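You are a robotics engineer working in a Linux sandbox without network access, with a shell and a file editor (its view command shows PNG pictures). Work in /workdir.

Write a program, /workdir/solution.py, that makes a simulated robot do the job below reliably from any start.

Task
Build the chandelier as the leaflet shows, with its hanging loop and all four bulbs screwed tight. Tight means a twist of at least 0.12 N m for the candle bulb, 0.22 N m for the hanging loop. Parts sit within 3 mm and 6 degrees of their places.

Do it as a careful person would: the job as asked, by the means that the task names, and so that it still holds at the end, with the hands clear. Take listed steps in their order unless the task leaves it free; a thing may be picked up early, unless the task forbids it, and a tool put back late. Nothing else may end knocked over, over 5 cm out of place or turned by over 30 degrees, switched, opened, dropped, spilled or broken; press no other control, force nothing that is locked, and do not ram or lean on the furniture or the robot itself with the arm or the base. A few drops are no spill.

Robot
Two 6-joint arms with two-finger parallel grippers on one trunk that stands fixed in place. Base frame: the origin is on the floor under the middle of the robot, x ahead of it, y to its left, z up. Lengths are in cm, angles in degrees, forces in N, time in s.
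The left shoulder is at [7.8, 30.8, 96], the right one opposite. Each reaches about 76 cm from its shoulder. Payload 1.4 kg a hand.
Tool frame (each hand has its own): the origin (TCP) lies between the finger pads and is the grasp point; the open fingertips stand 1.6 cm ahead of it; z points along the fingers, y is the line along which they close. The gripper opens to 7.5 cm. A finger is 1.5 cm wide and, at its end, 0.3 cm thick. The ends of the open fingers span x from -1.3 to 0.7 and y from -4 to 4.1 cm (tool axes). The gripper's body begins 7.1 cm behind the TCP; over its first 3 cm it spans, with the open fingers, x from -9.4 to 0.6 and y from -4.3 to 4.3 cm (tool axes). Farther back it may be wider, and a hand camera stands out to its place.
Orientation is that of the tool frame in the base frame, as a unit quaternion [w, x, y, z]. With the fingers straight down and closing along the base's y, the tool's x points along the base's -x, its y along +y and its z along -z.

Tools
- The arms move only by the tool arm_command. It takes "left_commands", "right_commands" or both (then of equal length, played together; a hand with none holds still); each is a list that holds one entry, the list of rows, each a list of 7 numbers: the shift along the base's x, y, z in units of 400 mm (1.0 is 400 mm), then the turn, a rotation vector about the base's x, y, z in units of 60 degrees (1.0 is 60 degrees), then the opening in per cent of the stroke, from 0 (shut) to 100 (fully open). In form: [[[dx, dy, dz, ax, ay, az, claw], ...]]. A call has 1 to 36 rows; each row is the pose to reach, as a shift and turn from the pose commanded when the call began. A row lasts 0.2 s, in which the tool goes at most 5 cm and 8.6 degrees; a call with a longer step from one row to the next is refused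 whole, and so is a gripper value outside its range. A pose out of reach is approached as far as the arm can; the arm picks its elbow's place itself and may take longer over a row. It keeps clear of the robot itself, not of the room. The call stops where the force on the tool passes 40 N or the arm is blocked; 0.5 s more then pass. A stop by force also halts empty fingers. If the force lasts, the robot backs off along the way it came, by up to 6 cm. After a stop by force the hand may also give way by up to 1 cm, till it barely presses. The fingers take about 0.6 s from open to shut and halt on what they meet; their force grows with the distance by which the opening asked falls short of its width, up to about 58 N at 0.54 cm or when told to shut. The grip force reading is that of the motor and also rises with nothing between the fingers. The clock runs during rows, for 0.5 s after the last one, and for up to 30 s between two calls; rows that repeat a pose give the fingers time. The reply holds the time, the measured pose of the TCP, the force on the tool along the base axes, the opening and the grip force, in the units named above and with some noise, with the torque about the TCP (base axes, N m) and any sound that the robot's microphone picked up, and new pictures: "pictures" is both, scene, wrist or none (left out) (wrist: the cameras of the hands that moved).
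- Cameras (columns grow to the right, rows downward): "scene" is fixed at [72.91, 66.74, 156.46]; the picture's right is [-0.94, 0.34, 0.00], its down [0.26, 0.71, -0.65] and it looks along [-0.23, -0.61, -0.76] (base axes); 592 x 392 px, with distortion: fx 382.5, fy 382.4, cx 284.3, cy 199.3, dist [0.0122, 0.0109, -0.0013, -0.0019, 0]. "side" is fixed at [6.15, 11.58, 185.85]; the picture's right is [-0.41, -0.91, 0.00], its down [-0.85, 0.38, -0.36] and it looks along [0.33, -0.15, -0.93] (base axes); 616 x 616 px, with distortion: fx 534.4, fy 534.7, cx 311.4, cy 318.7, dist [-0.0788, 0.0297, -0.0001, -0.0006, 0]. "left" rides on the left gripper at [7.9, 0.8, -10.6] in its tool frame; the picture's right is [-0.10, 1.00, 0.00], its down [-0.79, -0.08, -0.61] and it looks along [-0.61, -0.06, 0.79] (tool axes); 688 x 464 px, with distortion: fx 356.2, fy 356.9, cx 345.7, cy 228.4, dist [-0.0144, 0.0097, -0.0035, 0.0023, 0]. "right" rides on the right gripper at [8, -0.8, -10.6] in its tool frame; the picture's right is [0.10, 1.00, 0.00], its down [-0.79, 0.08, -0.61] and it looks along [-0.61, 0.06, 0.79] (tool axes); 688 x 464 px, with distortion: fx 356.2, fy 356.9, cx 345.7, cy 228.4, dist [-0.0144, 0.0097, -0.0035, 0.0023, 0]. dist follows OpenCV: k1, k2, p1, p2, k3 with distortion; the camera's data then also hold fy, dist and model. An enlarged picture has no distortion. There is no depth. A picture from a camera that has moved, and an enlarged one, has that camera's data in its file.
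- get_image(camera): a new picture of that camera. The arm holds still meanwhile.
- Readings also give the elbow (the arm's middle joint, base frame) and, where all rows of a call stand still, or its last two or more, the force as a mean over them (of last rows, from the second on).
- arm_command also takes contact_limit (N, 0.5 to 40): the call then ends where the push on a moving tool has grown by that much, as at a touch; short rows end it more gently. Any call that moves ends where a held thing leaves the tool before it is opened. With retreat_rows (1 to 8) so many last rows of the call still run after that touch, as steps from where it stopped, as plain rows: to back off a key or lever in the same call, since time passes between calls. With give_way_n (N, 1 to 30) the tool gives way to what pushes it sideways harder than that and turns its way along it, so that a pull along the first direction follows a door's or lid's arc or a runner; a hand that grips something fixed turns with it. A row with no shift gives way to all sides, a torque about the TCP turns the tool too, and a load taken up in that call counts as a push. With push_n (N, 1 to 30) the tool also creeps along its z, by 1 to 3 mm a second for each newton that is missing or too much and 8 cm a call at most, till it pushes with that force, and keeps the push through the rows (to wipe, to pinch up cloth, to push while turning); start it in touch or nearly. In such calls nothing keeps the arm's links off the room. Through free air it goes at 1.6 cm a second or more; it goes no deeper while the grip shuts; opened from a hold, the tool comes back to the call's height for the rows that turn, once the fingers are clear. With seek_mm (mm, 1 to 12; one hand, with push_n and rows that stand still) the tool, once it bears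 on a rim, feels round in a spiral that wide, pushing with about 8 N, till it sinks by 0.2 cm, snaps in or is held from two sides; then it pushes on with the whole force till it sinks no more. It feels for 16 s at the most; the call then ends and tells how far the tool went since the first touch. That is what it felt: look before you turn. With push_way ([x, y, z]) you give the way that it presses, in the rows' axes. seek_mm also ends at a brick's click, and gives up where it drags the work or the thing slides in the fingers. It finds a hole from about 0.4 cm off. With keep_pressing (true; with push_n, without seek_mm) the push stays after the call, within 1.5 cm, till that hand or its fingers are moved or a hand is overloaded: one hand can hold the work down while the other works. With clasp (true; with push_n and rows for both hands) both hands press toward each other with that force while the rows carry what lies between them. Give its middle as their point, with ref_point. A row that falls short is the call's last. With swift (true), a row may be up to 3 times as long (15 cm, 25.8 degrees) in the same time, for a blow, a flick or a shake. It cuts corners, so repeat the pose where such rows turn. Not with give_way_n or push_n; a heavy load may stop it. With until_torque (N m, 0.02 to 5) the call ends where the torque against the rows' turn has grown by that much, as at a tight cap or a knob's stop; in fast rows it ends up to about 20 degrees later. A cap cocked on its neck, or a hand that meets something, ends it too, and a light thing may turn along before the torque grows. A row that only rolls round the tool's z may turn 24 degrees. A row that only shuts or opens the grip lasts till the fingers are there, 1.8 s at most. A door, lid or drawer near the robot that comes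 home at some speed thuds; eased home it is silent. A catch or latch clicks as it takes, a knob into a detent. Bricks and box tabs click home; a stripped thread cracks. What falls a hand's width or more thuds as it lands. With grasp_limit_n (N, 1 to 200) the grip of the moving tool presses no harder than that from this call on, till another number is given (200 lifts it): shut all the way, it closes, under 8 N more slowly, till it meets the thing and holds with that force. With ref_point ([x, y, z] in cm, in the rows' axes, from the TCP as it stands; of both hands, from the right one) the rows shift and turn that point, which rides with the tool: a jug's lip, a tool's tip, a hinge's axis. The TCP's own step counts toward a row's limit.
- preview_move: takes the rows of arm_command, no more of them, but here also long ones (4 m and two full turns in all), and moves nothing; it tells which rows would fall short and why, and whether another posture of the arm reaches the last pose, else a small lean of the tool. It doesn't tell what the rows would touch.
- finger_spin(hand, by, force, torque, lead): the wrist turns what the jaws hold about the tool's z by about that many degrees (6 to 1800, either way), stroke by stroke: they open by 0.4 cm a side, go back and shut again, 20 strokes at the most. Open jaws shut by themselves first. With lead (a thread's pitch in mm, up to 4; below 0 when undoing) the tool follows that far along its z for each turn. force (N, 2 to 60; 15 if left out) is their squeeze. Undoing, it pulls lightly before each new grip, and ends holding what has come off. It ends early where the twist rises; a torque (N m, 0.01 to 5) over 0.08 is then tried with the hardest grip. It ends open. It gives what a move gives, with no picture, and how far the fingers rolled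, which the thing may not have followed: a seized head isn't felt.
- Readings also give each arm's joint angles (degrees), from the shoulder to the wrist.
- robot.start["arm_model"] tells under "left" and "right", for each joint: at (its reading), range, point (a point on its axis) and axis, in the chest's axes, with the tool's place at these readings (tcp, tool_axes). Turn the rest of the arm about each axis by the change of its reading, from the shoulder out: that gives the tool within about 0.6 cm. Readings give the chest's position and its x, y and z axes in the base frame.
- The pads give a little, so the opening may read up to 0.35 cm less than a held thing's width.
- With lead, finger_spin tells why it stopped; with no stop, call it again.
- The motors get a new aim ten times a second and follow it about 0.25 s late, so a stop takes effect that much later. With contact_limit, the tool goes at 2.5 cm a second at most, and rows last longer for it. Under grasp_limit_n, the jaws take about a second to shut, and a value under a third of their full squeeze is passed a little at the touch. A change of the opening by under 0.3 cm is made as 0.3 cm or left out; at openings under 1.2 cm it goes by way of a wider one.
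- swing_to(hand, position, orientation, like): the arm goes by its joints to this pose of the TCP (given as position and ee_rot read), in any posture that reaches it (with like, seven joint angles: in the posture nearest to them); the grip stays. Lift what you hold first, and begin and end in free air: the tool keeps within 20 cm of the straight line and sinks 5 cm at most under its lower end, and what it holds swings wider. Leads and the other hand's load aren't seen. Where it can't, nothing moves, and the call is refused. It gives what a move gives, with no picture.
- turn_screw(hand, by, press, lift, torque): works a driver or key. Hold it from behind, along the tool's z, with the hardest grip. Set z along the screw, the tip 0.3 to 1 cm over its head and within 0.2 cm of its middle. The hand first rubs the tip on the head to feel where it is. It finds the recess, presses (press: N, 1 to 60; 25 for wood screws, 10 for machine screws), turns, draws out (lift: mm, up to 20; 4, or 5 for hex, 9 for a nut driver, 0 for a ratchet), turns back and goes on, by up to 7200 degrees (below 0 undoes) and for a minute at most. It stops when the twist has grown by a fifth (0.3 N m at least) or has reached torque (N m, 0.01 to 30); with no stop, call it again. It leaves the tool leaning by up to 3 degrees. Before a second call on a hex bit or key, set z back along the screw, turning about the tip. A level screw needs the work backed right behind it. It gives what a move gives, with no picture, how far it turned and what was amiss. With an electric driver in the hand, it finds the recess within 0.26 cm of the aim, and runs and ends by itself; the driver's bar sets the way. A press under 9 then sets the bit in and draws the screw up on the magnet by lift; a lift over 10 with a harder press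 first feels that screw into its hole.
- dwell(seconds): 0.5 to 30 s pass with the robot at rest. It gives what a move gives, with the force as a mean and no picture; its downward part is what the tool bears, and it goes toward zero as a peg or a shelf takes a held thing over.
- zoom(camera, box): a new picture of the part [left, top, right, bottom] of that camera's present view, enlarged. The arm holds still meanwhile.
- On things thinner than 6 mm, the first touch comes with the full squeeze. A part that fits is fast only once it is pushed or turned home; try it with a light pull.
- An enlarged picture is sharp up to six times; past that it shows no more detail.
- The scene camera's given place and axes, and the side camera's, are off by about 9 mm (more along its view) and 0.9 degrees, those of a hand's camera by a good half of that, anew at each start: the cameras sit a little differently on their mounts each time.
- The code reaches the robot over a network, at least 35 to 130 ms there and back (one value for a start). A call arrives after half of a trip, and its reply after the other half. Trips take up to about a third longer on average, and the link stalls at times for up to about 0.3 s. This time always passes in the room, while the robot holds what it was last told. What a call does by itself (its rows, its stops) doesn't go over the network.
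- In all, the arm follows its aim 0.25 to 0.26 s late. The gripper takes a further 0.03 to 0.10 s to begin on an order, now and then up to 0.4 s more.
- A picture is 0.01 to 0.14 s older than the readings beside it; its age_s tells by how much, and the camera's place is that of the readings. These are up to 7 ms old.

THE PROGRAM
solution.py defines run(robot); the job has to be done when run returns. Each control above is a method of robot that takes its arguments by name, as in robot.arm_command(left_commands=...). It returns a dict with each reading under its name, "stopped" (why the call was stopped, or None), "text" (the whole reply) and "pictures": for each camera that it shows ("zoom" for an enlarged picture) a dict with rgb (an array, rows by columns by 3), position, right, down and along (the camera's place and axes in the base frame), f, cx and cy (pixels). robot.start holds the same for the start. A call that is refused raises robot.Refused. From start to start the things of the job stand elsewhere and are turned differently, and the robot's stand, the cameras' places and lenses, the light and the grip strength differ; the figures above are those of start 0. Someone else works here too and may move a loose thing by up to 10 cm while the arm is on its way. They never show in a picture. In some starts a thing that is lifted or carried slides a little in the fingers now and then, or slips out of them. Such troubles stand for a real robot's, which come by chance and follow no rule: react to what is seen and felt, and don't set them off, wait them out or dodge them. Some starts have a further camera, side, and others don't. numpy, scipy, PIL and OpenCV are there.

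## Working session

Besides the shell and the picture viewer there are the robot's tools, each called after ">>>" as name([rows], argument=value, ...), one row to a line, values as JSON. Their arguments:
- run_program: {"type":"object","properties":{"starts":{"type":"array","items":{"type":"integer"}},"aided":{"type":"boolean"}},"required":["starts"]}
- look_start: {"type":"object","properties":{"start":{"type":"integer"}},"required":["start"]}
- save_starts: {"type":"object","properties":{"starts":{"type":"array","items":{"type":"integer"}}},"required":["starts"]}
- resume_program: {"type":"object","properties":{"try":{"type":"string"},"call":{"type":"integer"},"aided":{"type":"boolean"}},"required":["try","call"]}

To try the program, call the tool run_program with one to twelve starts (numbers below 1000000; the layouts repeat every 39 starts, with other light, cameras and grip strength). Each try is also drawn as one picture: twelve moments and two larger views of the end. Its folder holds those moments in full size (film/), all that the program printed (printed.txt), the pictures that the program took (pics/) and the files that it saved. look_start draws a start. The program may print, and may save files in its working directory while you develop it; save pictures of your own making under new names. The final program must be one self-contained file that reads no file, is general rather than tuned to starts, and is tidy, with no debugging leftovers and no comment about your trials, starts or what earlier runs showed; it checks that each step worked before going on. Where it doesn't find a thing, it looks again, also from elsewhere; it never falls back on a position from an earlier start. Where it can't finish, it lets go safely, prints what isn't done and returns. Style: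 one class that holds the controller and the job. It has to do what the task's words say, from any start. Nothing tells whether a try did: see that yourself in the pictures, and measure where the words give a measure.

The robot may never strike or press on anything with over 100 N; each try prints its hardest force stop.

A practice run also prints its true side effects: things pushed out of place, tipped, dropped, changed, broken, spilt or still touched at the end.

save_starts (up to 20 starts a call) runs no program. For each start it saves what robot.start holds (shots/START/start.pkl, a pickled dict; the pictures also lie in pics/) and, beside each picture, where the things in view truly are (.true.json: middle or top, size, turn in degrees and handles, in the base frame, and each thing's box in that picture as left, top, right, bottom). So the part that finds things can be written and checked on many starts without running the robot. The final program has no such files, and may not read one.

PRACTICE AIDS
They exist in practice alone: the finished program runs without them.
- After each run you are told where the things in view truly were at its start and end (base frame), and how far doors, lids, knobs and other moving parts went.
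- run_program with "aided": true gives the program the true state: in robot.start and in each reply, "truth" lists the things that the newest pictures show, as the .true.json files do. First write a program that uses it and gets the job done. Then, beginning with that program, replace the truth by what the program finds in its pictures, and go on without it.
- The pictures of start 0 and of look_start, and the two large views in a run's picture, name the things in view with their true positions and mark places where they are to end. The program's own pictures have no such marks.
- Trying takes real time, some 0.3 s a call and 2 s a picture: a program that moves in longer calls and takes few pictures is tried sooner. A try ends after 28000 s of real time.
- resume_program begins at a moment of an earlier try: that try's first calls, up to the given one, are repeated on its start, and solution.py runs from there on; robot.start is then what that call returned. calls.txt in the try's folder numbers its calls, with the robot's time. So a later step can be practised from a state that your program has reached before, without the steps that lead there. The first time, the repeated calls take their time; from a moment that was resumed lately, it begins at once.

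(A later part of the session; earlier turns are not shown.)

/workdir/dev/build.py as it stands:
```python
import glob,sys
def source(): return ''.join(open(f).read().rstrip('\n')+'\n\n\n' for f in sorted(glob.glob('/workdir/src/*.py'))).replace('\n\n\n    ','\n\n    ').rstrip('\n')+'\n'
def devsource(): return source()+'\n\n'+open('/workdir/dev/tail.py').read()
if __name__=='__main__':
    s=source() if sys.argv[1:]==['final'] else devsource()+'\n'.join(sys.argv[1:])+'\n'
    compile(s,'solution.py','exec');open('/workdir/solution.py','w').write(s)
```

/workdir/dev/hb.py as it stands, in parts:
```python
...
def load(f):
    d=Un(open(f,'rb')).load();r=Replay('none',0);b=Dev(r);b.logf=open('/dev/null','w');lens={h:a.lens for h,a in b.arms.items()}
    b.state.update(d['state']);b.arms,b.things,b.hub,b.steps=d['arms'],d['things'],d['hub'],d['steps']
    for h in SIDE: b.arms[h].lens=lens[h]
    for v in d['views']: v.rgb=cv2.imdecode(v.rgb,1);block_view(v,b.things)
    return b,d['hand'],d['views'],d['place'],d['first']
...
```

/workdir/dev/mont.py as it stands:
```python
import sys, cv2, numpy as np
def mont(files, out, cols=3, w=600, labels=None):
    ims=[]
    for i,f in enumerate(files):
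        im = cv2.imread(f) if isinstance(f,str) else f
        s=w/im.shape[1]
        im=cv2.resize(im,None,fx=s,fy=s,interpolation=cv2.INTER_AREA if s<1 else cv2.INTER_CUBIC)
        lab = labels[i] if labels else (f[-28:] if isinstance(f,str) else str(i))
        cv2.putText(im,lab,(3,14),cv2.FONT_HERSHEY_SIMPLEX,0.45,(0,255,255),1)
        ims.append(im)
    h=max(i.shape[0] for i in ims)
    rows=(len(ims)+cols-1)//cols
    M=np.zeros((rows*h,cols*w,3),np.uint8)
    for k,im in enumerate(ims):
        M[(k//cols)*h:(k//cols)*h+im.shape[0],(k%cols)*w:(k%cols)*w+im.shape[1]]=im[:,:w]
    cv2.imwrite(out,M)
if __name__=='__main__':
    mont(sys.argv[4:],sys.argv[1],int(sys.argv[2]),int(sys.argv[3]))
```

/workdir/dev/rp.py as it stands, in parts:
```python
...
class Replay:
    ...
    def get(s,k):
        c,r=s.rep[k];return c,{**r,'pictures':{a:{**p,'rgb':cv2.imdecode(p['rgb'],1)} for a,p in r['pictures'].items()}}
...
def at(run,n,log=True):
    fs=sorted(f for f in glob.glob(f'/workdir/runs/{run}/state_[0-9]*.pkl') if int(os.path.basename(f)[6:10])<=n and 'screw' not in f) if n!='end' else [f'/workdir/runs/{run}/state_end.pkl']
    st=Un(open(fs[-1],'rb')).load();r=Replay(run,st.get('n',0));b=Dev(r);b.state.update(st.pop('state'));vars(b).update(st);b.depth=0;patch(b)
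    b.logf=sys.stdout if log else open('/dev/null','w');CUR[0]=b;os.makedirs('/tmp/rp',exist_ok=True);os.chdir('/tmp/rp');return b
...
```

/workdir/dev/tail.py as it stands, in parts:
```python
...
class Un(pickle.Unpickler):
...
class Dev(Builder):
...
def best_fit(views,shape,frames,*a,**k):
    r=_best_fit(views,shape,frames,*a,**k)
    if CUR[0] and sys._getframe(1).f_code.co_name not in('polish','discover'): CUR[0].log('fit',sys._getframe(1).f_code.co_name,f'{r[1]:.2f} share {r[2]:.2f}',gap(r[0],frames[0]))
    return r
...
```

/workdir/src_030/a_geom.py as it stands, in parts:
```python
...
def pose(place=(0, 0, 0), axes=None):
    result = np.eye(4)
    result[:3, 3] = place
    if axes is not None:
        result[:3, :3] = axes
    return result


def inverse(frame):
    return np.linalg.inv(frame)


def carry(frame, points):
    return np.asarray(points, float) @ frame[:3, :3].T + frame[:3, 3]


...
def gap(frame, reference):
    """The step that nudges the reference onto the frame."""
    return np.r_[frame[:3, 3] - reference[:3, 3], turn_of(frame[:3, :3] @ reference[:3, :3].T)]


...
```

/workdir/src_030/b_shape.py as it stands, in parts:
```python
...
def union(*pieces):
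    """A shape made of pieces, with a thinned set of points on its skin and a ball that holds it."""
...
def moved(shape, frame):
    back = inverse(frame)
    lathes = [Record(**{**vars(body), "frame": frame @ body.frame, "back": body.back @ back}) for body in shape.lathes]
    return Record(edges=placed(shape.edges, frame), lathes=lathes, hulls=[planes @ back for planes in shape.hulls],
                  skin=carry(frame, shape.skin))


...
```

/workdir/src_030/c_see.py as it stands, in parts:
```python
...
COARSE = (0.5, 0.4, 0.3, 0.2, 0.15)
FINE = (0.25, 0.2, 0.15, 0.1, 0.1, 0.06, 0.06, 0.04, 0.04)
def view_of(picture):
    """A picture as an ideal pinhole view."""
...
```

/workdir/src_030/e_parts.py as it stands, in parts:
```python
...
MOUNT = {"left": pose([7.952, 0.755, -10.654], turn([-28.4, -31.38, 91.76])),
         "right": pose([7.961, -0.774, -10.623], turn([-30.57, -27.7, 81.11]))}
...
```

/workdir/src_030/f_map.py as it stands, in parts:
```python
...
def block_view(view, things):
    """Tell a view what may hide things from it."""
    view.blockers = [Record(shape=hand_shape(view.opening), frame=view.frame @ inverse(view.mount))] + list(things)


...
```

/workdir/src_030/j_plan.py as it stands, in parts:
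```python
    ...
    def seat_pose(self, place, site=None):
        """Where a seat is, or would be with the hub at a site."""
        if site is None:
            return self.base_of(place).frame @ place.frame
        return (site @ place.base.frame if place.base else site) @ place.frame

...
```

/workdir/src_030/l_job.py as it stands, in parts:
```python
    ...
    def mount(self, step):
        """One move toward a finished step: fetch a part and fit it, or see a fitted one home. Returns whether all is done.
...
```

View /tmp/m.png

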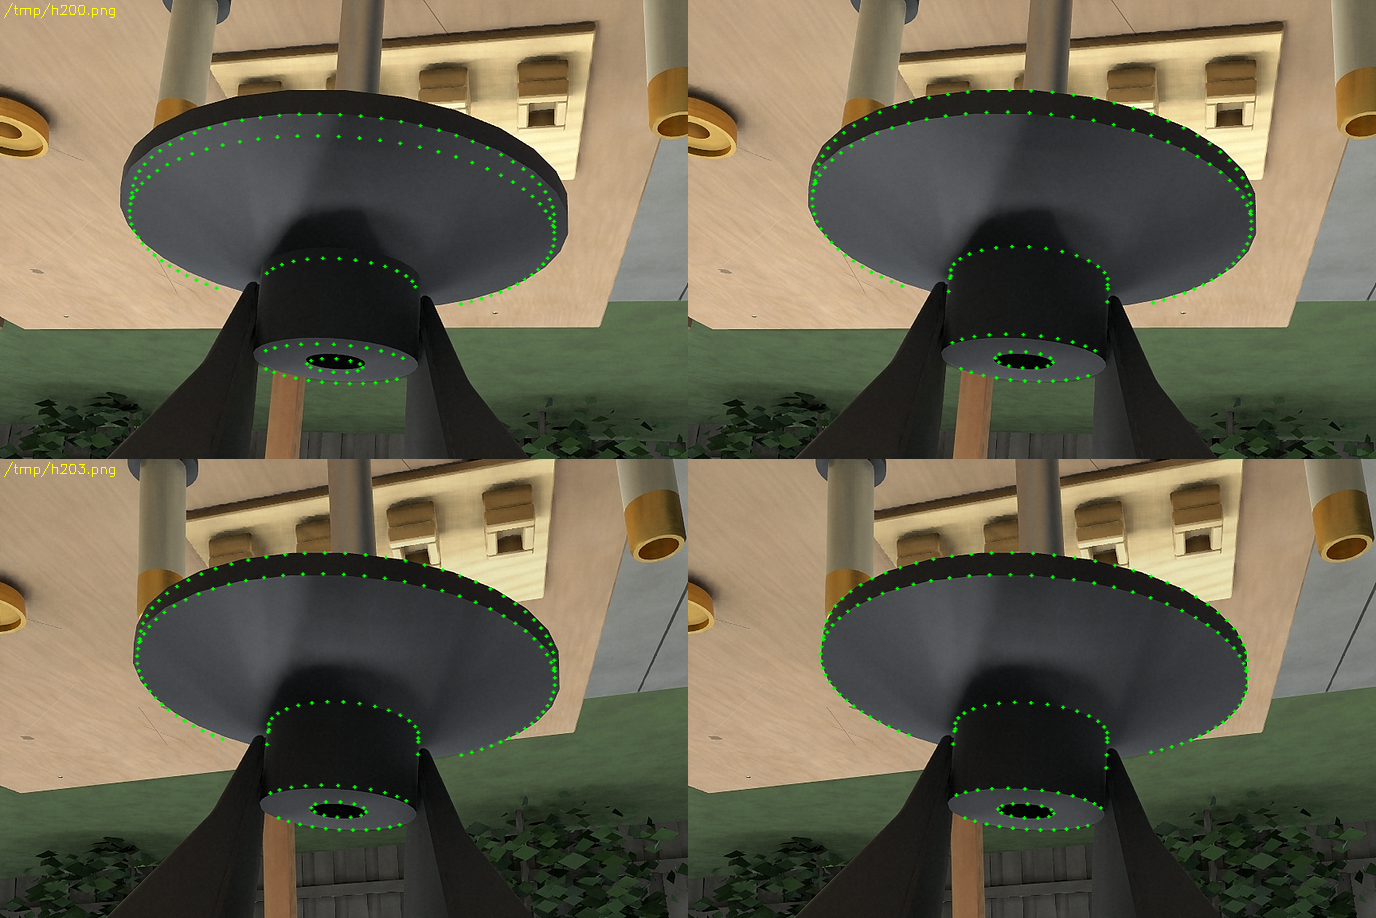

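>>> save_starts(starts=[20,21,22,23,24,25,26,27,28,29,30,31])

```text
shots/20: start.pkl, pics/000_scene.true.json, pics/000_right.true.json, pics/000_left.true.json, pics/000_side.true.json
shots/21: start.pkl, pics/000_scene.true.json, pics/000_right.true.json, pics/000_left.true.json, pics/000_side.true.json
shots/22: start.pkl, pics/000_scene.true.json, pics/000_right.true.json, pics/000_left.true.json, pics/000_side.true.json
shots/23: start.pkl, pics/000_scene.true.json, pics/000_right.true.json, pics/000_left.true.json, pics/000_side.true.json
shots/24: start.pkl, pics/000_scene.true.json, pics/000_right.true.json, pics/000_left.true.json, pics/000_side.true.json
shots/25: start.pkl, pics/000_scene.true.json, pics/000_right.true.json, pics/000_left.true.json, pics/000_side.true.json
shots/26: start.pkl, pics/000_scene.true.json, pics/000_right.true.json, pics/000_left.true.json, pics/000_side.true.json
shots/27: start.pkl, pics/000_scene.true.json, pics/000_right.true.json, pics/000_left.true.json, pics/000_side.true.json
shots/28: start.pkl, pics/000_scene.true.json, pics/000_right.true.json, pics/000_left.true.json, pics/000_side.true.json
shots/29: start.pkl, pics/000_scene.true.json, pics/000_right.true.json, pics/000_left.true.json, pics/000_side.true.json
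shots/30: start.pkl, pics/000_scene.true.json, pics/000_right.true.json, pics/000_left.true.json, pics/000_side.true.json
shots/31: start.pkl, pics/000_scene.true.json, pics/000_right.true.json, pics/000_left.true.json, pics/000_side.true.json
```

```bash
cd /workdir; python - <<'E'
import json,glob
print(json.dumps(json.load(open('shots/23/pics/000_side.true.json')))[:900])
for s in range(32):
    d={}
    for f in glob.glob(f'shots/{s}/pics/*.true.json'):
        j=json.load(open(f)); j=j if isinstance(j,list) else j.get('things',j)
        for t in j: d[t['name']]=t.get('size')
    print(s,{k.split()[-1]:v for k,v in sorted(d.items())})
E
for r in runs/030_start*; do echo $r $(grep -A8 "choose {.*item=cover" $r/log.txt | grep -e "-> grip" | head -1 | awk '{print $5}') $(grep -A25 "choose {.*item=cover" $r/log.txt | grep "fit sight_held" | head -2 | cut -d'[' -f2| tr '\n' ' '); done
```

```text
{"time_s": 0.0, "things": [{"name": "chandelier hub", "centre": [46.0, 15.1, 83.2], "size": [10.3, 10.3, 18.4], "yaw": 32.0, "tilt": 0, "foot_top_z": [74.0, 92.4], "box": [228, 342, 273, 394]}, {"name": "chandelier arm", "centre": [33.5, 30.9, 80.7], "size": [11.9, 2.7, 12.2], "yaw": 90.0, "tilt": 0, "foot_top_z": [74.6, 86.8], "box": [227, 441, 275, 495]}, {"name": "candle cup", "centre": [66.8, 26.4, 74.8], "size": [5.4, 5.1, 1.7], "yaw": 180.0, "tilt": 0, "foot_top_z": [74.0, 75.7], "box": [132, 340, 157, 365]}, {"name": "candle sleeve", "centre": [69.4, -23.9, 76.6], "size": [2.6, 2.4, 5.2], "yaw": 124.0, "tilt": 0, "foot_top_z": [74.0, 79.2], "box": [272, 163, 285, 184]}, {"name": "chandelier arm", "centre": [38.7, 30.9, 80.7], "size": [11.9, 2.7, 12.2], "yaw": 90.0, "tilt": 0, "foot_top_z": [74.6, 86.8], "box": [205, 425, 254, 478]}, {"name": "candle cup", "centre": [51.2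, 57.6, 74
0 {'collar': [3.7, 3.5, 1.6], 'cup': [5.4, 5.1, 1.7], 'sleeve': [2.6, 2.4, 5.2], 'arm': [11.9, 2.7, 12.2], 'hub': [10.3, 10.3, 18.4], 'cover': [9.0, 8.5, 3.0], 'column': [3.8, 3.6, 7.8]}
1 {'collar': [3.7, 3.5, 1.6], 'cup': [5.4, 5.1, 1.7], 'sleeve': [2.6, 2.4, 5.2], 'arm': [11.9, 2.7, 12.2], 'hub': [10.3, 10.3, 18.4], 'cover': [9.0, 8.5, 3.0], 'column': [3.8, 3.6, 7.8]}
2 {'collar': [3.7, 3.5, 1.6], 'cup': [5.4, 5.1, 1.7], 'sleeve': [2.6, 2.4, 5.2], 'arm': [11.9, 2.7, 12.2], 'hub': [10.3, 10.3, 18.4], 'cover': [9.0, 8.5, 3.0], 'column': [3.8, 3.6, 7.8]}
3 {'collar': [3.7, 3.5, 1.6], 'cup': [5.4, 5.1, 1.7], 'sleeve': [2.6, 2.4, 5.2], 'arm': [11.9, 2.7, 12.2], 'hub': [10.3, 10.3, 18.4], 'cover': [9.0, 8.5, 3.0], 'column': [3.8, 3.6, 7.8]}
4 {'collar': [3.7, 3.5, 1.6], 'cup': [5.4, 5.1, 1.7], 'sleeve': [2.6, 2.4, 5.2], 'arm': [11.9, 2.7, 12.2], 'hub': [10.3, 10.3, 18.4], 'cover': [9.0, 8.5, 3.0], 'column': [3.8, 3.6, 7.8]}
5 {'collar': [3.7, 3.5, 1.6], 'cup': [5.4, 5.1, 1.7], 'sleeve': [2.6, 2.4, 5.2], 'arm': [11.9, 2.7, 12.2], 'hub': [10.3, 10.3, 18.4], 'cover': [9.0, 8.5, 3.0], 'column': [3.8, 3.6, 7.8]}
6 {'collar': [3.7, 3.5, 1.6], 'cup': [5.4, 5.1, 1.7], 'sleeve': [2.6, 2.4, 5.2], 'arm': [11.9, 2.7, 12.2], 'hub': [10.3, 10.3, 18.4], 'cover': [9.0, 8.5, 3.0], 'column': [3.8, 3.6, 7.8]}
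7 {'collar': [3.7, 3.5, 1.6], 'cup': [5.4, 5.1, 1.7], 'sleeve': [2.6, 2.4, 5.2], 'arm': [11.9, 2.7, 12.2], 'hub': [10.3, 10.3, 18.4], 'cover': [9.0, 8.5, 3.0], 'column': [3.8, 3.6, 7.8]}
8 {'collar': [3.7, 3.5, 1.6], 'cup': [5.4, 5.1, 1.7], 'sleeve': [2.6, 2.4, 5.2], 'arm': [11.9, 2.7, 12.2], 'hub': [10.3, 10.3, 18.4], 'cover': [9.0, 8.5, 3.0], 'column': [3.8, 3.6, 7.8]}
9 {'collar': [3.7, 3.5, 1.6], 'cup': [5.4, 5.1, 1.7], 'sleeve': [2.6, 2.4, 5.2], 'arm': [11.9, 2.7, 12.2], 'hub': [10.3, 10.3, 18.4], 'cover': [9.0, 8.5, 3.0], 'column': [3.8, 3.6, 7.8]}
10 {'collar': [3.7, 3.5, 1.6], 'cup': [5.4, 5.1, 1.7], 'sleeve': [2.6, 2.4, 5.2], 'arm': [11.9, 2.7, 12.2], 'hub': [10.3, 10.3, 18.4], 'cover': [9.0, 8.5, 3.0], 'column': [3.8, 3.6, 7.8]}
11 {'collar': [3.7, 3.5, 1.6], 'cup': [5.4, 5.1, 1.7], 'sleeve': [2.6, 2.4, 5.2], 'arm': [11.9, 2.7, 12.2], 'hub': [10.3, 10.3, 18.4], 'cover': [9.0, 8.5, 3.0], 'column': [3.8, 3.6, 7.8]}
12 {'collar': [3.7, 3.5, 1.6], 'cup': [5.4, 5.1, 1.7], 'sleeve': [2.6, 2.4, 5.2], 'arm': [11.9, 2.7, 12.2], 'hub': [10.3, 10.3, 18.4], 'cover': [9.0, 8.5, 3.0], 'column': [3.8, 3.6, 7.8]}
13 {'collar': [3.7, 3.5, 1.6], 'cup': [5.4, 5.1, 1.7], 'sleeve': [2.6, 2.4, 5.2], 'arm': [11.9, 2.7, 12.2], 'hub': [10.3, 10.3, 18.4], 'cover': [9.0, 8.5, 3.0], 'column': [3.8, 3.6, 7.8]}
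14 {'collar': [3.7, 3.5, 1.6], 'cup': [5.4, 5.1, 1.7], 'sleeve': [2.6, 2.4, 5.2], 'arm': [11.9, 2.7, 12.2], 'hub': [10.3, 10.3, 18.4], 'cover': [9.0, 8.5, 3.0], 'column': [3.8, 3.6, 7.8]}
15 {'collar': [3.7, 3.5, 1.6], 'cup': [5.4, 5.1, 1.7], 'sleeve': [2.6, 2.4, 5.2], 'arm': [11.9, 2.7, 12.2], 'hub': [10.3, 10.3, 18.4], 'cover': [9.0, 8.5, 3.0], 'column': [3.8, 3.6, 7.8]}
16 {'collar': [3.7, 3.5, 1.6], 'cup': [5.4, 5.1, 1.7], 'sleeve': [2.6, 2.4, 5.2], 'arm': [11.9, 2.7, 12.2], 'hub': [10.3, 10.3, 18.4], 'cover': [9.0, 8.5, 3.0], 'column': [3.8, 3.6, 7.8]}
17 {'collar': [3.7, 3.5, 1.6], 'cup': [5.4, 5.1, 1.7], 'sleeve': [2.6, 2.4, 5.2], 'arm': [11.9, 2.7, 12.2], 'hub': [10.3, 10.3, 18.4], 'cover': [9.0, 8.5, 3.0], 'column': [3.8, 3.6, 7.8]}
18 {'collar': [3.7, 3.5, 1.6], 'cup': [5.4, 5.1, 1.7], 'sleeve': [2.6, 2.4, 5.2], 'arm': [11.9, 2.7, 12.2], 'hub': [10.3, 10.3, 18.4], 'cover': [9.0, 8.5, 3.0], 'column': [3.8, 3.6, 7.8]}
19 {'collar': [3.7, 3.5, 1.6], 'cup': [5.4, 5.1, 1.7], 'sleeve': [2.6, 2.4, 5.2], 'arm': [11.9, 2.7, 12.2], 'hub': [10.3, 10.3, 18.4], 'cover': [9.0, 8.5, 3.0], 'column': [3.8, 3.6, 7.8]}
20 {'collar': [3.7, 3.5, 1.6], 'cup': [5.4, 5.1, 1.7], 'sleeve': [2.6, 2.4, 5.2], 'arm': [11.9, 2.7, 12.2], 'hub': [10.3, 10.3, 18.4], 'cover': [9.0, 8.5, 3.0], 'column': [3.8, 3.6, 7.8]}
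21 {'collar': [3.7, 3.5, 1.6], 'cup': [5.4, 5.1, 1.7], 'sleeve': [2.6, 2.4, 5.2], 'arm': [11.9, 2.7, 12.2], 'hub': [10.3, 10.3, 18.4], 'cover': [9.0, 8.5, 3.0], 'column': [3.8, 3.6, 7.8]}
22 {'collar': [3.7, 3.5, 1.6], 'cup': [5.4, 5.1, 1.7], 'sleeve': [2.6, 2.4, 5.2], 'arm': [11.9, 2.7, 12.2], 'hub': [10.3, 10.3, 18.4], 'cover': [9.0, 8.5, 3.0], 'column': [3.8, 3.6, 7.8]}
23 {'collar': [3.7, 3.5, 1.6], 'cup': [5.4, 5.1, 1.7], 'sleeve': [2.6, 2.4, 5.2], 'arm': [11.9, 2.7, 12.2], 'hub': [10.3, 10.3, 18.4], 'cover': [9.0, 8.5, 3.0], 'column': [3.8, 3.6, 7.8]}
24 {'collar': [3.7, 3.5, 1.6], 'cup': [5.4, 5.1, 1.7], 'sleeve': [2.6, 2.4, 5.2], 'arm': [11.9, 2.7, 12.2], 'hub': [10.3, 10.3, 18.4], 'cover': [9.0, 8.5, 3.0], 'column': [3.8, 3.6, 7.8]}
25 {'collar': [3.7, 3.5, 1.6], 'cup': [5.4, 5.1, 1.7], 'sleeve': [2.6, 2.4, 5.2], 'arm': [11.9, 2.7, 12.2], 'hub': [10.3, 10.3, 18.4], 'cover': [9.0, 8.5, 3.0], 'column': [3.8, 3.6, 7.8]}
26 {'collar': [3.7, 3.5, 1.6], 'cup': [5.4, 5.1, 1.7], 'sleeve': [2.6, 2.4, 5.2], 'arm': [11.9, 2.7, 12.2], 'hub': [10.3, 10.3, 18.4], 'cover': [9.0, 8.5, 3.0], 'column': [3.8, 3.6, 7.8]}
27 {'collar': [3.7, 3.5, 1.6], 'cup': [5.4, 5.1, 1.7], 'sleeve': [2.6, 2.4, 5.2], 'arm': [11.9, 2.7, 12.2], 'hub': [10.3, 10.3, 18.4], 'cover': [9.0, 8.5, 3.0], 'column': [3.8, 3.6, 7.8]}
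28 {'collar': [3.7, 3.5, 1.6], 'cup': [5.4, 5.1, 1.7], 'sleeve': [2.6, 2.4, 5.2], 'arm': [11.9, 2.7, 12.2], 'hub': [10.3, 10.3, 18.4], 'cover': [9.0, 8.5, 3.0], 'column': [3.8, 3.6, 7.8]}
29 {'collar': [3.7, 3.5, 1.6], 'cup': [5.4, 5.1, 1.7], 'sleeve': [2.6, 2.4, 5.2], 'arm': [11.9, 2.7, 12.2], 'hub': [10.3, 10.3, 18.4], 'cover': [9.0, 8.5, 3.0], 'column': [3.8, 3.6, 7.8]}
30 {'collar': [3.7, 3.5, 1.6], 'cup': [5.4, 5.1, 1.7], 'sleeve': [2.6, 2.4, 5.2], 'arm': [11.9, 2.7, 12.2], 'hub': [10.3, 10.3, 18.4], 'cover': [9.0, 8.5, 3.0], 'column': [3.8, 3.6, 7.8]}
31 {'collar': [3.7, 3.5, 1.6], 'cup': [5.4, 5.1, 1.7], 'sleeve': [2.6, 2.4, 5.2], 'arm': [11.9, 2.7, 12.2], 'hub': [10.3, 10.3, 18.4], 'cover': [9.0, 8.5, 3.0], 'column': [3.8, 3.6, 7.8]}
runs/030_start20 3.15 0.03 0.05 -0.16 -0.22 -0.02 0.29] 0.01 -0. -0. 0.04 0.43 -0.05]
runs/030_start21 3.12 0.03 0.07 -0.15 0.02 -0.31 -0.03] 0. -0. -0.01 0.01 0.03 -0.01]
runs/030_start22 3.06 0.09 0.09 -0.03 0.1 -0.09 0.05] 0. -0. -0. 0.02 0.01 0.01]
runs/030_start23 3.19 0.37 0.01 -0.33 -0.08 -1.78 0.12] 0.18 -0.01 -0.24 -0.14 1.53 0.19]
runs/030_start24 3.08 0.17 0.02 -0.22 -0.02 -0.46 0.03] -0. 0. -0. -0.02 -0.08 0.03]
runs/030_start25 3.16 -0.11 0.05 0.07 -0.21 0.1 0.29] -0. 0. 0. -0. -0.01 0.01]
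runs/030_start26
runs/030_start27 3.18 -0.05 0.02 -0.09 0.02 0.11 -0.03] 0. -0. 0. 0.03 0.02 -0.04]
runs/030_start28
runs/030_start29 3.09 0.06 0.04 -0.1 -0.15 -0.32 0.23] 0. 0. -0. 0. 0.02 -0. ]
runs/030_start30 3.11 0.1 0.02 -0.11 0.04 0.19 0.03] -0. -0. 0. -0. -0.03 -0. ]
runs/030_start31 3.15 0.15 -0.01 -0.05 -0.23 0.25 0.31] 0. -0. -0. 0.01 0.01 -0.01]
```

```bash
cd /workdir/dev; cat > t9.py <<'E'
from rp import *
import rp
rp.dump_state=lambda *a:None
b=at('030_start23',190,False)
print({h:a.errors[15:].round(2) for h,a in b.arms.items()})
orig=Dev.aim_at
def sh(s,hand,place):
    r=orig(s,hand,place)
    if s.n<216: return r
    views=s.prev_views
    base=s.hub
    group, back = s.group(base), inverse(base.frame)
    whole = union(*[moved(item.shape, back @ item.frame) for item in group])
    for it in group[1:]: print(gap(it.frame,s.seat_pose(it.seat)))
    for view in views: block_view(view,[s.arms[hand].item])
    print('cam',views[0].frame[:3,3],views[0].frame[:3,2])
    for dy in (-1,-.7,-.35,0,.35,.7):
        f=pose([0,dy,0])@base.frame
        g,ra,sh_=best_fit(views,whole,[f],(0.6,0.01,0.3,1,1,2),COARSE+FINE,pivot=np.array([0,0,18.4]))
        print(dy,round(ra,3),gap(g,base.frame),carry(g,[0,0,18.4]))
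    raise EOFError
Dev.aim_at=sh
try: b.mount(b.steps[1])
except EOFError as e: print(e)
E
PYTHONPATH=$PYTHONPATH:. timeout 100 python t9.py 2>&1 | head -40; cd ..; ls runs/030_start23/film | tail; f=$(grep -A25 "choose {.*item=cover" runs/030_start20/log.txt | grep aim_at | head -1 | awk '{printf "%04d",$1}');  g=$(grep -A25 "choose {.*item=cover" runs/030_start25/log.txt | grep aim_at | head -1 | awk '{printf "%04d",$1}'); python dev/mont.py /tmp/m.png 1 1376 runs/030_start20/v${f}_aim_at.jpg runs/030_start25/v${g}_aim_at.jpg
```

```text
{'left': array([ 0.14,  0.14, -0.09, -0.03,  0.27, -0.01]), 'right': array([ 1.21,  0.3 , -1.44, -0.  , -0.16,  0.09])}
[-0.05  0.04 -0.1   0.    0.   -0.25]
[-0.05  0.04 -0.06  0.    0.   -1.38]
[-0.02 -0.03 -0.08  0.    0.   -0.03]
[ 0.    0.04 -0.02  0.    0.    0.07]
cam [ 34.81  -7.86 101.05] [ 0.22  0.92 -0.32]
-1 0.071 [-0.03 -0.9  -0.06  0.31  0.29 -0.36] [38.65  3.61 92.34]
-0.7 0.135 [-0.1  -0.65 -0.01  0.17 -0.36 -0.97] [38.37  3.91 92.38]
-0.35 0.665 [ 0.05  0.17 -0.13  1.6  -0.48 -0.17] [38.49  4.26 92.26]
0 0.733 [ 0.07  0.02  0.08  0.06 -0.22  0.  ] [38.59  4.61 92.48]
0.35 0.677 [ 0.1  -0.12  0.29 -1.47 -0.26  0.18] [38.61  4.96 92.68]
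0.7 0.23 [ 0.03  0.56 -0.04 -0.44 -0.17  0.49] [38.57  5.31 92.36]

02_55s.png
03_106s.png
04_182s.png
05_227s.png
06_287s.png
07_354s.png
08_441s.png
09_614s.png
10_764s.png
11_933s.png
```

View /tmp/m.png

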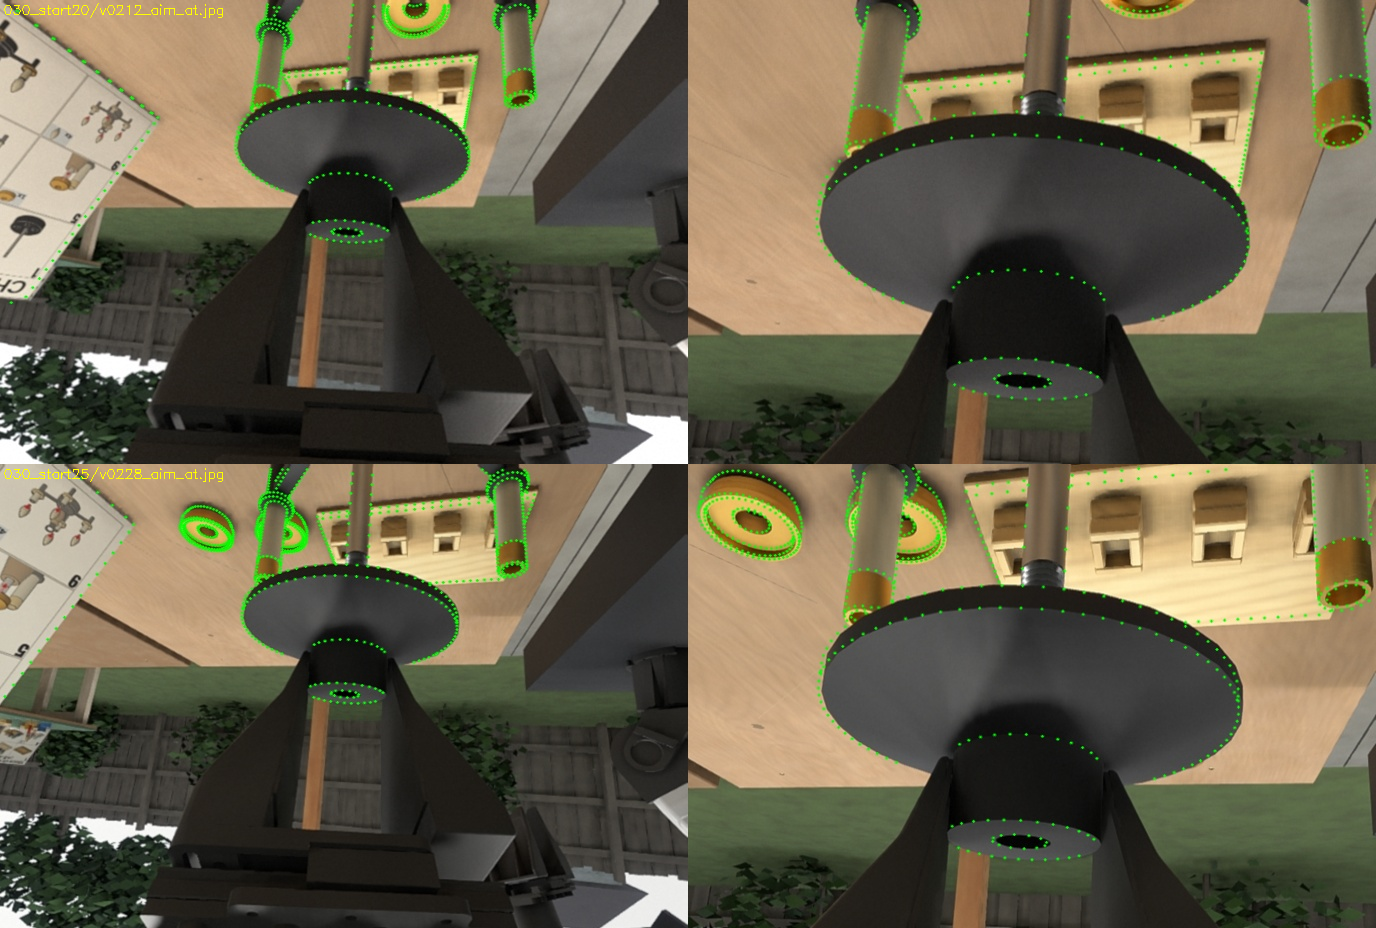

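```bash
cd /workdir/dev; cat > t8.py <<'E'
from rp import *
import rp
for s in range(20,32):
    st=pickle.load(open(f'/workdir/shots/{s}/start.pkl','rb'))
    b=at(f'030_start{s}','end',False) if 0 else None
    e=Un(open(f'/workdir/runs/030_start{s}/state_end.pkl','rb')).load()
    for h in ('left','right'):
        p=st['pictures'][h]
        w,x,y,z=st[h+'_ee_rot'];T=pose(st[h+'_position'],Rotation.from_quat([x,y,z,w]).as_matrix())
        m=inverse(T)@view_of(p).frame
        print(s,h[0],p['rgb'].shape,p['f'],p.get('fy'),p['cx'],p['cy'],p.get('model'),p.get('dist'),gap(m,MOUNT[h]),'est',e['arms'][h].errors[15:],'along %.2f'%(e['arms'][h].errors[15:18]@MOUNT[h][:3,2]))
E
PYTHONPATH=$PYTHONPATH:. python t8.py; cat ../src/d_arm.py
```

```text
20 l (464, 688, 3) 356.2 356.9 345.7 228.4 radial [-0.01  0.01 -0.    0.    0.  ] [-0.04  0.11 -0.01 -0.02  0.01 -0.06] est [-0.35 -0.17 -0.1  -0.34 -0.18  0.02] along 0.15
20 r (464, 688, 3) 356.2 356.9 345.7 228.4 radial [-0.01  0.01 -0.    0.    0.  ] [-0.    0.07 -0.    0.   -0.08 -0.01] est [ 0.01 -0.01  0.15  0.36 -0.2  -0.04] along 0.11
21 l (464, 688, 3) 356.2 356.9 345.7 228.4 radial [-0.01  0.01 -0.    0.    0.  ] [-0.03  0.08  0.04  0.06 -0.07 -0.03] est [-0.25 -0.01  0.26 -0.37 -0.13 -0.18] along 0.35
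21 r (464, 688, 3) 356.2 356.9 345.7 228.4 radial [-0.01  0.01 -0.    0.    0.  ] [-0.02  0.03  0.03  0.01 -0.01 -0.05] est [ 0.25  0.08  0.33  0.27 -0.39 -0.  ] along 0.12
22 l (464, 688, 3) 356.2 356.9 345.7 228.4 radial [-0.01  0.01 -0.    0.    0.  ] [-0.08 -0.04  0.01 -0.06 -0.08  0.06] est [ 0.08 -0.42 -0.56 -0.17 -0.65  0.09] along -0.47
22 r (464, 688, 3) 356.2 356.9 345.7 228.4 radial [-0.01  0.01 -0.    0.    0.  ] [-0.07 -0.01  0.01  0.03 -0.04  0.09] est [-0.19  0.11 -0.07 -0.71 -0.2  -0.04] along 0.06
23 l (464, 688, 3) 356.2 356.9 345.7 228.4 radial [-0.01  0.01 -0.    0.    0.  ] [-0.07  0.08  0.02 -0.01  0.03  0.02] est [ 0.14  0.14 -0.09 -0.03  0.27 -0.01] along -0.16
23 r (464, 688, 3) 356.2 356.9 345.7 228.4 radial [-0.01  0.01 -0.    0.    0.  ] [-0.34  0.06  0.4   0.09 -0.03 -0.05] est [ 1.21  0.3  -1.44 -0.   -0.16  0.09] along -1.86
24 l (464, 688, 3) 356.2 356.9 345.7 228.4 radial [-0.01  0.01 -0.    0.    0.  ] [-0.09  0.07  0.04  0.01  0.06  0.09] est [ 0.02 -0.29 -0.08  0.15 -0.09 -0.01] along -0.06
24 r (464, 688, 3) 356.2 356.9 345.7 228.4 radial [-0.01  0.01 -0.    0.    0.  ] [-0.16  0.03  0.07 -0.04 -0.02  0.04] est [ 0.92 -0.11 -1.14 -0.27 -0.33  0.11] along -1.47
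25 l (464, 688, 3) 356.2 356.9 345.7 228.4 radial [-0.01  0.01 -0.    0.    0.  ] [ 0.04  0.05  0.01 -0.07  0.08 -0.04] est [-0.06 -0.13  0.25 -0.3   0.05  0.05] along 0.24
25 r (464, 688, 3) 356.2 356.9 345.7 228.4 radial [-0.01  0.01 -0.    0.    0.  ] [ 0.05  0.   -0.01 -0.09  0.03  0.02] est [ 0.39 -0.07 -0.49  0.03 -0.39  0.03] along -0.63
26 l (464, 688, 3) 356.2 356.9 345.7 228.4 radial [-0.01  0.01 -0.    0.    0.  ] [ 0.04  0.09  0.01 -0.04  0.03 -0.05] est [ 0.1   0.56  0.09 -0.17 -0.04 -0.05] along -0.03
26 r (464, 688, 3) 356.2 356.9 345.7 228.4 radial [-0.01  0.01 -0.    0.    0.  ] [ 0.05  0.06  0.03  0.12 -0.03 -0.09] est [-0.75  0.3   0.41  0.18  0.12  0.04] along 0.80
27 l (464, 688, 3) 356.2 356.9 345.7 228.4 radial [-0.01  0.01 -0.    0.    0.  ] [-0.01 -0.1  -0.01 -0.   -0.08  0.02] est [-0.15 -0.36 -0.05  0.41 -0.14 -0.03] along 0.07
27 r (464, 688, 3) 356.2 356.9 345.7 228.4 radial [-0.01  0.01 -0.    0.    0.  ] [-0.02 -0.09  0.02  0.03 -0.02 -0.01] est [ 0.18 -0.55 -0.44  0.67  0.    0.12] along -0.49
28 l (464, 688, 3) 356.2 356.9 345.7 228.4 radial [-0.01  0.01 -0.    0.    0.  ] [ 0.02  0.09  0.03 -0.09  0.01 -0.04] est [ 0.42 -0.05 -0.45  0.23 -0.29  0.01] along -0.60
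28 r (464, 688, 3) 356.2 356.9 345.7 228.4 radial [-0.01  0.01 -0.    0.    0.  ] [-0.02  0.05  0.03 -0.06  0.11  0.06] est [-0.54  0.46  0.82  0.06  0.36 -0.14] along 1.01
29 l (464, 688, 3) 356.2 356.9 345.7 228.4 radial [-0.01  0.01 -0.    0.    0.  ] [ 0.11  0.1   0.   -0.01 -0.09 -0.02] est [-0.15 -0.15  0.1  -0.25  0.46 -0.07] along 0.18
29 r (464, 688, 3) 356.2 356.9 345.7 228.4 radial [-0.01  0.01 -0.    0.    0.  ] [ 0.09  0.02  0.03 -0.07 -0.02  0.01] est [-0.17  0.54  0.02  0.19 -0.4  -0.12] along 0.15
30 l (464, 688, 3) 356.2 356.9 345.7 228.4 radial [-0.01  0.01 -0.    0.    0.  ] [ 0.01  0.12 -0.   -0.05  0.07 -0.05] est [-0.93  0.22  0.26  0.18 -0.23 -0.04] along 0.76
30 r (464, 688, 3) 356.2 356.9 345.7 228.4 radial [-0.01  0.01 -0.    0.    0.  ] [ 0.01  0.03 -0.04 -0.03  0.02 -0.01] est [-0.11  0.1   0.52 -0.36  0.37  0.04] along 0.49
31 l (464, 688, 3) 356.2 356.9 345.7 228.4 radial [-0.01  0.01 -0.    0.    0.  ] [ 0.1   0.05  0.03  0.01  0.05 -0.05] est [-0.77 -0.31 -0.22 -0.12 -0.14  0.05] along 0.31
31 r (464, 688, 3) 356.2 356.9 345.7 228.4 radial [-0.01  0.01 -0.    0.    0.  ] [ 0.06 -0.02  0.01  0.   -0.05 -0.03] est [-0.16  0.23  0.18 -0.15 -0.35 -0.04] along 0.25
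# ---------------------------------------------------------------- the arms

SIDE = {"left": 1, "right": -1}
OTHER = {"left": "right", "right": "left"}
LOWEST = np.array([-148.0, -88.0, 24.0, -88.0, 2.0, -118.0])
HIGHEST = np.array([173.0, 118.0, 175.0, 88.0, 178.0, 118.0])
UPPER_ARM, FOREARM, WRIST, HAND = 26.4, np.array([24.5, 0.0, 6.0]), 7.41, np.array([4.4, 0.0, 16.62])
STROKE = 7.5
# The joints' stiffness (N m a radian), and how far friction makes them trail (degrees, and degrees per N m of load).
STIFFNESS = np.array([80.0, 80.0, 80.0, 10.0, 10.0, 10.0])
LAG, LAG_BY_LOAD = np.array([0.18, 0.12, 0.23, 0.13, 0.34, 0.22]), np.array([0.0, 0.072, 0.04, 0.316, 0.0, 0.0])
# The errors of an arm: joint zeros (6), shift (3) and tilt (2) of its foot, sag of the pitch joints (3),
# play of the first joint, shift (3) and turn (3) of the camera on its mount.
ERROR_MEAN = np.r_[np.zeros(11), 0.04, 0.1, 0.2, 0.135, np.zeros(6)]
ERROR_SPREAD = np.r_[0.5, 0.8, 1.2, 1.8, 1.4, 2.2, 0.8, 0.4, 0.5, 0.5, 1.2, 0.03, 0.1, 0.2, 0.02,
                     0.45, 0.45, 0.45, 0.35, 0.35, 0.35]


def about(axis, angles):
    """Rotation matrices about the x (0), y (1) or z (2) axis for an array of angles."""
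    angles = np.radians(np.asarray(angles, float))
    result = np.zeros(angles.shape + (3, 3))
    i, j = (axis + 1) % 3, (axis + 2) % 3
    result[..., axis, axis] = 1
    result[..., i, i] = result[..., j, j] = np.cos(angles)
    result[..., j, i] = np.sin(angles)
    result[..., i, j] = -np.sin(angles)
    return result


def poses(places, axes):
    places, axes = np.asarray(places, float), np.asarray(axes, float)
    result = np.zeros(np.broadcast_shapes(places.shape[:-1], axes.shape[:-2]) + (4, 4))
    result[..., :3, :3], result[..., :3, 3], result[..., 3, 3] = axes, places, 1
    return result


def foot(hand):
    return np.array([6.0, 30.0 * SIDE[hand], 96.0])


def links(hand, joints):
    """The frames of upper arm, forearm, wrist and tool for joint angles (any leading dimensions)."""
    q = np.moveaxis(np.asarray(joints, float), -1, 0)
    side = SIDE[hand]
    slew = about(2, -side * q[0])
    upper = slew @ about(1, q[1])
    fore = upper @ about(1, q[2] - 90)
    wrist = fore @ about(1, q[3] - 90)
    tool = wrist @ about(0, side * (q[4] - 90)) @ about(2, side * q[5]) @ DOWN
    shoulder = foot(hand) + 2.0 * slew[..., 0]
    elbow = shoulder + UPPER_ARM * upper[..., 2]
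    pitch = elbow + fore @ FOREARM
    knuckle = pitch - WRIST * wrist[..., 2]
    return poses(shoulder, upper), poses(elbow, fore), poses(pitch, wrist), poses(knuckle + tool @ HAND, tool)


def joints_for(hand, tool):
    """Joint angles for tool poses; past the arm's reach the elbow's angle falls below its range."""
    side = SIDE[hand]
    knuckle = tool[..., :3, 3] - tool[..., :3, :3] @ HAND - foot(hand)
    slew = np.degrees(np.arctan2(knuckle[..., 1], knuckle[..., 0]))
    local = about(2, -slew) @ tool[..., :3, :3] @ DOWN
    pitch = np.arctan2(local[..., 0, 2], local[..., 2, 2])
    yaw = -np.arcsin(np.clip(local[..., 1, 2], -1, 1))
    roll = np.arctan2(local[..., 1, 0], local[..., 1, 1])
    out = np.hypot(knuckle[..., 0], knuckle[..., 1]) - 2.0 + WRIST * np.sin(pitch)
    up = knuckle[..., 2] + WRIST * np.cos(pitch)
    span = np.hypot(out, up)
    cosine = (UPPER_ARM ** 2 + span ** 2 - FOREARM @ FOREARM) / (2 * UPPER_ARM * span)
    lean = np.arctan2(out, up) - np.arccos(np.clip(cosine, -1, 1))
    fore = np.arctan2(FOREARM[2], FOREARM[0]) - np.arctan2(up - UPPER_ARM * np.cos(lean), out - UPPER_ARM * np.sin(lean))
    angles = np.degrees([lean, fore - lean, pitch - fore, side * yaw, side * roll])
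    return np.stack([-side * slew, angles[0], wrap(angles[1]) + 90, wrap(angles[2] + 90), angles[3] + 90, angles[4]], -1)


def joint_room(joints):
    return np.minimum(joints - LOWEST, HIGHEST - joints).min(-1)


def weight_torques(hand, joints):
    """The torques (N m) with which the arm's own weight loads its joints."""
    upper, fore, wrist, tool = links(hand, joints)
    places = [frame[..., :3, 3] for frame in (upper, fore, wrist)] + [tool[..., :3, 3] - tool[..., :3, :3] @ (HAND - 3 * Z)]
    out = [(place * about(2, -SIDE[hand] * joints[..., 0])[..., 0]).sum(-1) * 0.098 for place in places]
    masses = [(1.4, (out[0] + out[1]) / 2), (0.9, (out[1] + out[2]) / 2), (0.4, out[2]), (0.9, out[3])]
    torques = np.zeros(np.shape(joints))
    for k, first in enumerate((0, 1, 3)):
        torques[..., k + 1] = sum(mass * (place - out[k]) for mass, place in masses[first:])
    return torques


def joint_errors(hand, joints, errors, play):
    """How far the joints truly stand from their readings."""
    return errors[:6] + np.r_[0, errors[11:14], 0, 0] * weight_torques(hand, joints) - np.eye(6)[0] * errors[14] * play


def joint_commands(hand, path, sides, loads):
    """What to command so that the soft joints follow a path from these sides under loads.

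    A load is a point in the tool frame and the force (N, for each row or for all) that the tool exerts there."""
    changes = (links(hand, path[:, None] + np.eye(6))[3] - links(hand, path)[3][:, None])[..., :3, :]
    torques = sum(np.degrees((changes @ np.r_[point, 1] * force[..., None, :]).sum(-1)) / 100 for point, force in loads)
    lag = LAG + LAG_BY_LOAD * np.abs(weight_torques(hand, path) - torques)
    return np.clip(path + np.degrees(torques / STIFFNESS) + sides * lag, LOWEST - 1, HIGHEST + 1)


def foot_error(hand, errors):
    return nudge(pose(foot(hand)), np.r_[errors[6:11], 0]) @ pose(-foot(hand))


def true_tool(hand, joints, errors, play=0.0):
    """Where the tool truly is at these joint readings."""
    return foot_error(hand, errors) @ links(hand, joints + joint_errors(hand, joints, errors, play))[3]


def readings_for(hand, tool, errors, play=0.0):
    """The joint readings at which the tool truly has these poses."""
    joints = joints_for(hand, inverse(foot_error(hand, errors)) @ tool)
    return joints - joint_errors(hand, joints - errors[:6], errors, play)


def aim(yaw, tilt=0.0, lean=0.0):
    """Tool axes: fingers down, tilted forward along the heading yaw, and leant about that heading."""
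    return about(2, yaw) @ about(0, lean) @ about(1, -np.asarray(tilt)) @ DOWN
```

```bash
cd /workdir/dev; cat > t8.py <<'E'
from rp import *
import rp
np.set_printoptions(precision=3)
for s in range(20,32):
    R=Replay(f'030_start{s}',0);D={'left':[],'right':[]};st={};last=None
    for n in sorted(R.rep):
        c,r=R.rep[n];st.update(r)
        for h,p in r['pictures'].items():
            if h=='zoom': continue
            w,x,y,z=st[h+'_ee_rot'];T=pose(st[h+'_position'],Rotation.from_quat([x,y,z,w]).as_matrix())
            u, _, v = np.linalg.svd(np.array([p["right"], p["down"], p["along"]], float).T)
            D[h].append(gap(inverse(T)@pose(p['position'],u@v),MOUNT[h]))
            if s==20 and len(D[h])==1: print({k:v for k,v in p.items() if k!='rgb'},{k:v for k,v in r.items() if k!='pictures'})
    for h in D: print(s,h,len(D[h]),np.mean(D[h],0),np.std(D[h],0))
E
PYTHONPATH=$PYTHONPATH:. python t8.py
```

```text
{'position': array([ 39.91,  11.39, 114.42]), 'right': array([-0.985,  0.031, -0.17 ]), 'down': array([ 0.04 ,  0.998, -0.048]), 'along': array([ 0.168, -0.054, -0.984]), 'f': 356.2, 'cx': 345.7, 'cy': 228.4, 'fy': 356.9, 'dist': array([-0.014,  0.01 , -0.004,  0.002,  0.   ]), 'model': 'radial', 'age_s': 0.03} {'stopped': None, 'text': 'taken', 'taken': ''}
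{'position': array([ 40.01, -11.13, 114.45]), 'right': array([0.984, 0.023, 0.176]), 'down': array([ 0.031, -0.999, -0.043]), 'along': array([ 0.175,  0.048, -0.983]), 'f': 356.2, 'cx': 345.7, 'cy': 228.4, 'fy': 356.9, 'dist': array([-0.014,  0.01 , -0.004,  0.002,  0.   ]), 'model': 'radial', 'age_s': 0.046} {'stopped': None, 'text': 'taken', 'taken': ''}
20 left 69 [ 0.005  0.052 -0.003 -0.036 -0.025 -0.003] [0.069 0.057 0.039 0.06  0.048 0.049]
20 right 57 [-0.01   0.024  0.02   0.024 -0.022 -0.029] [0.053 0.038 0.033 0.062 0.042 0.054]
21 left 57 [-0.013  0.047  0.007 -0.024 -0.03  -0.016] [0.039 0.045 0.035 0.055 0.064 0.058]
21 right 71 [-0.02   0.014  0.011  0.033 -0.001 -0.042] [0.036 0.038 0.03  0.074 0.067 0.051]
22 left 58 [-0.038  0.011  0.03  -0.028 -0.05   0.028] [0.054 0.07  0.034 0.079 0.06  0.064]
22 right 73 [-0.029 -0.025  0.001  0.034 -0.032  0.016] [0.041 0.052 0.03  0.071 0.055 0.059]
23 left 32 [-0.008  0.046  0.018 -0.036 -0.023  0.011] [0.052 0.052 0.034 0.053 0.05  0.059]
23 right 83 [-0.346  0.024  0.421  0.008  0.011  0.008] [0.03  0.034 0.023 0.055 0.057 0.049]
24 left 75 [-0.032  0.039  0.008 -0.033 -0.032  0.047] [0.056 0.062 0.031 0.059 0.062 0.049]
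24 right 56 [-0.098  0.006  0.106  0.022 -0.008  0.041] [0.033 0.056 0.022 0.06  0.041 0.051]
25 left 65 [ 0.03   0.022 -0.001 -0.056 -0.024 -0.019] [0.049 0.06  0.026 0.083 0.073 0.073]
25 right 62 [ 0.017  0.    -0.003 -0.027 -0.024 -0.021] [0.033 0.05  0.024 0.058 0.062 0.052]
26 left 32 [ 0.05   0.024 -0.017 -0.017 -0.027 -0.014] [0.059 0.057 0.023 0.05  0.059 0.053]
26 right 13 [-0.016 -0.005 -0.004 -0.003 -0.006 -0.044] [0.056 0.066 0.035 0.076 0.048 0.042]
27 left 69 [-0.011 -0.012  0.021 -0.031 -0.026  0.038] [0.077 0.057 0.035 0.055 0.056 0.046]
27 right 66 [-0.01  -0.037 -0.002  0.026 -0.022  0.038] [0.055 0.04  0.042 0.057 0.05  0.057]
28 left 37 [ 0.006  0.048  0.007 -0.027 -0.     0.016] [0.055 0.054 0.03  0.055 0.055 0.047]
28 right 13 [-0.006 -0.015  0.006  0.011 -0.017  0.024] [0.057 0.045 0.029 0.061 0.061 0.06 ]
29 left 50 [ 0.039  0.048 -0.014 -0.05  -0.019 -0.007] [0.062 0.066 0.025 0.055 0.048 0.037]
29 right 93 [ 0.013  0.038  0.019 -0.013 -0.029  0.009] [0.062 0.052 0.047 0.074 0.059 0.092]
30 left 79 [ 0.009  0.048  0.009 -0.054 -0.015 -0.053] [0.051 0.05  0.027 0.06  0.064 0.053]
30 right 50 [-0.01   0.011  0.009 -0.003 -0.031 -0.035] [0.029 0.035 0.029 0.071 0.074 0.055]
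31 left 134 [ 0.087  0.031  0.039 -0.021 -0.021 -0.044] [0.042 0.061 0.023 0.046 0.064 0.05 ]
31 right 107 [ 0.018  0.01  -0.002  0.029  0.001 -0.038] [0.035 0.051 0.024 0.057 0.059 0.057]
```

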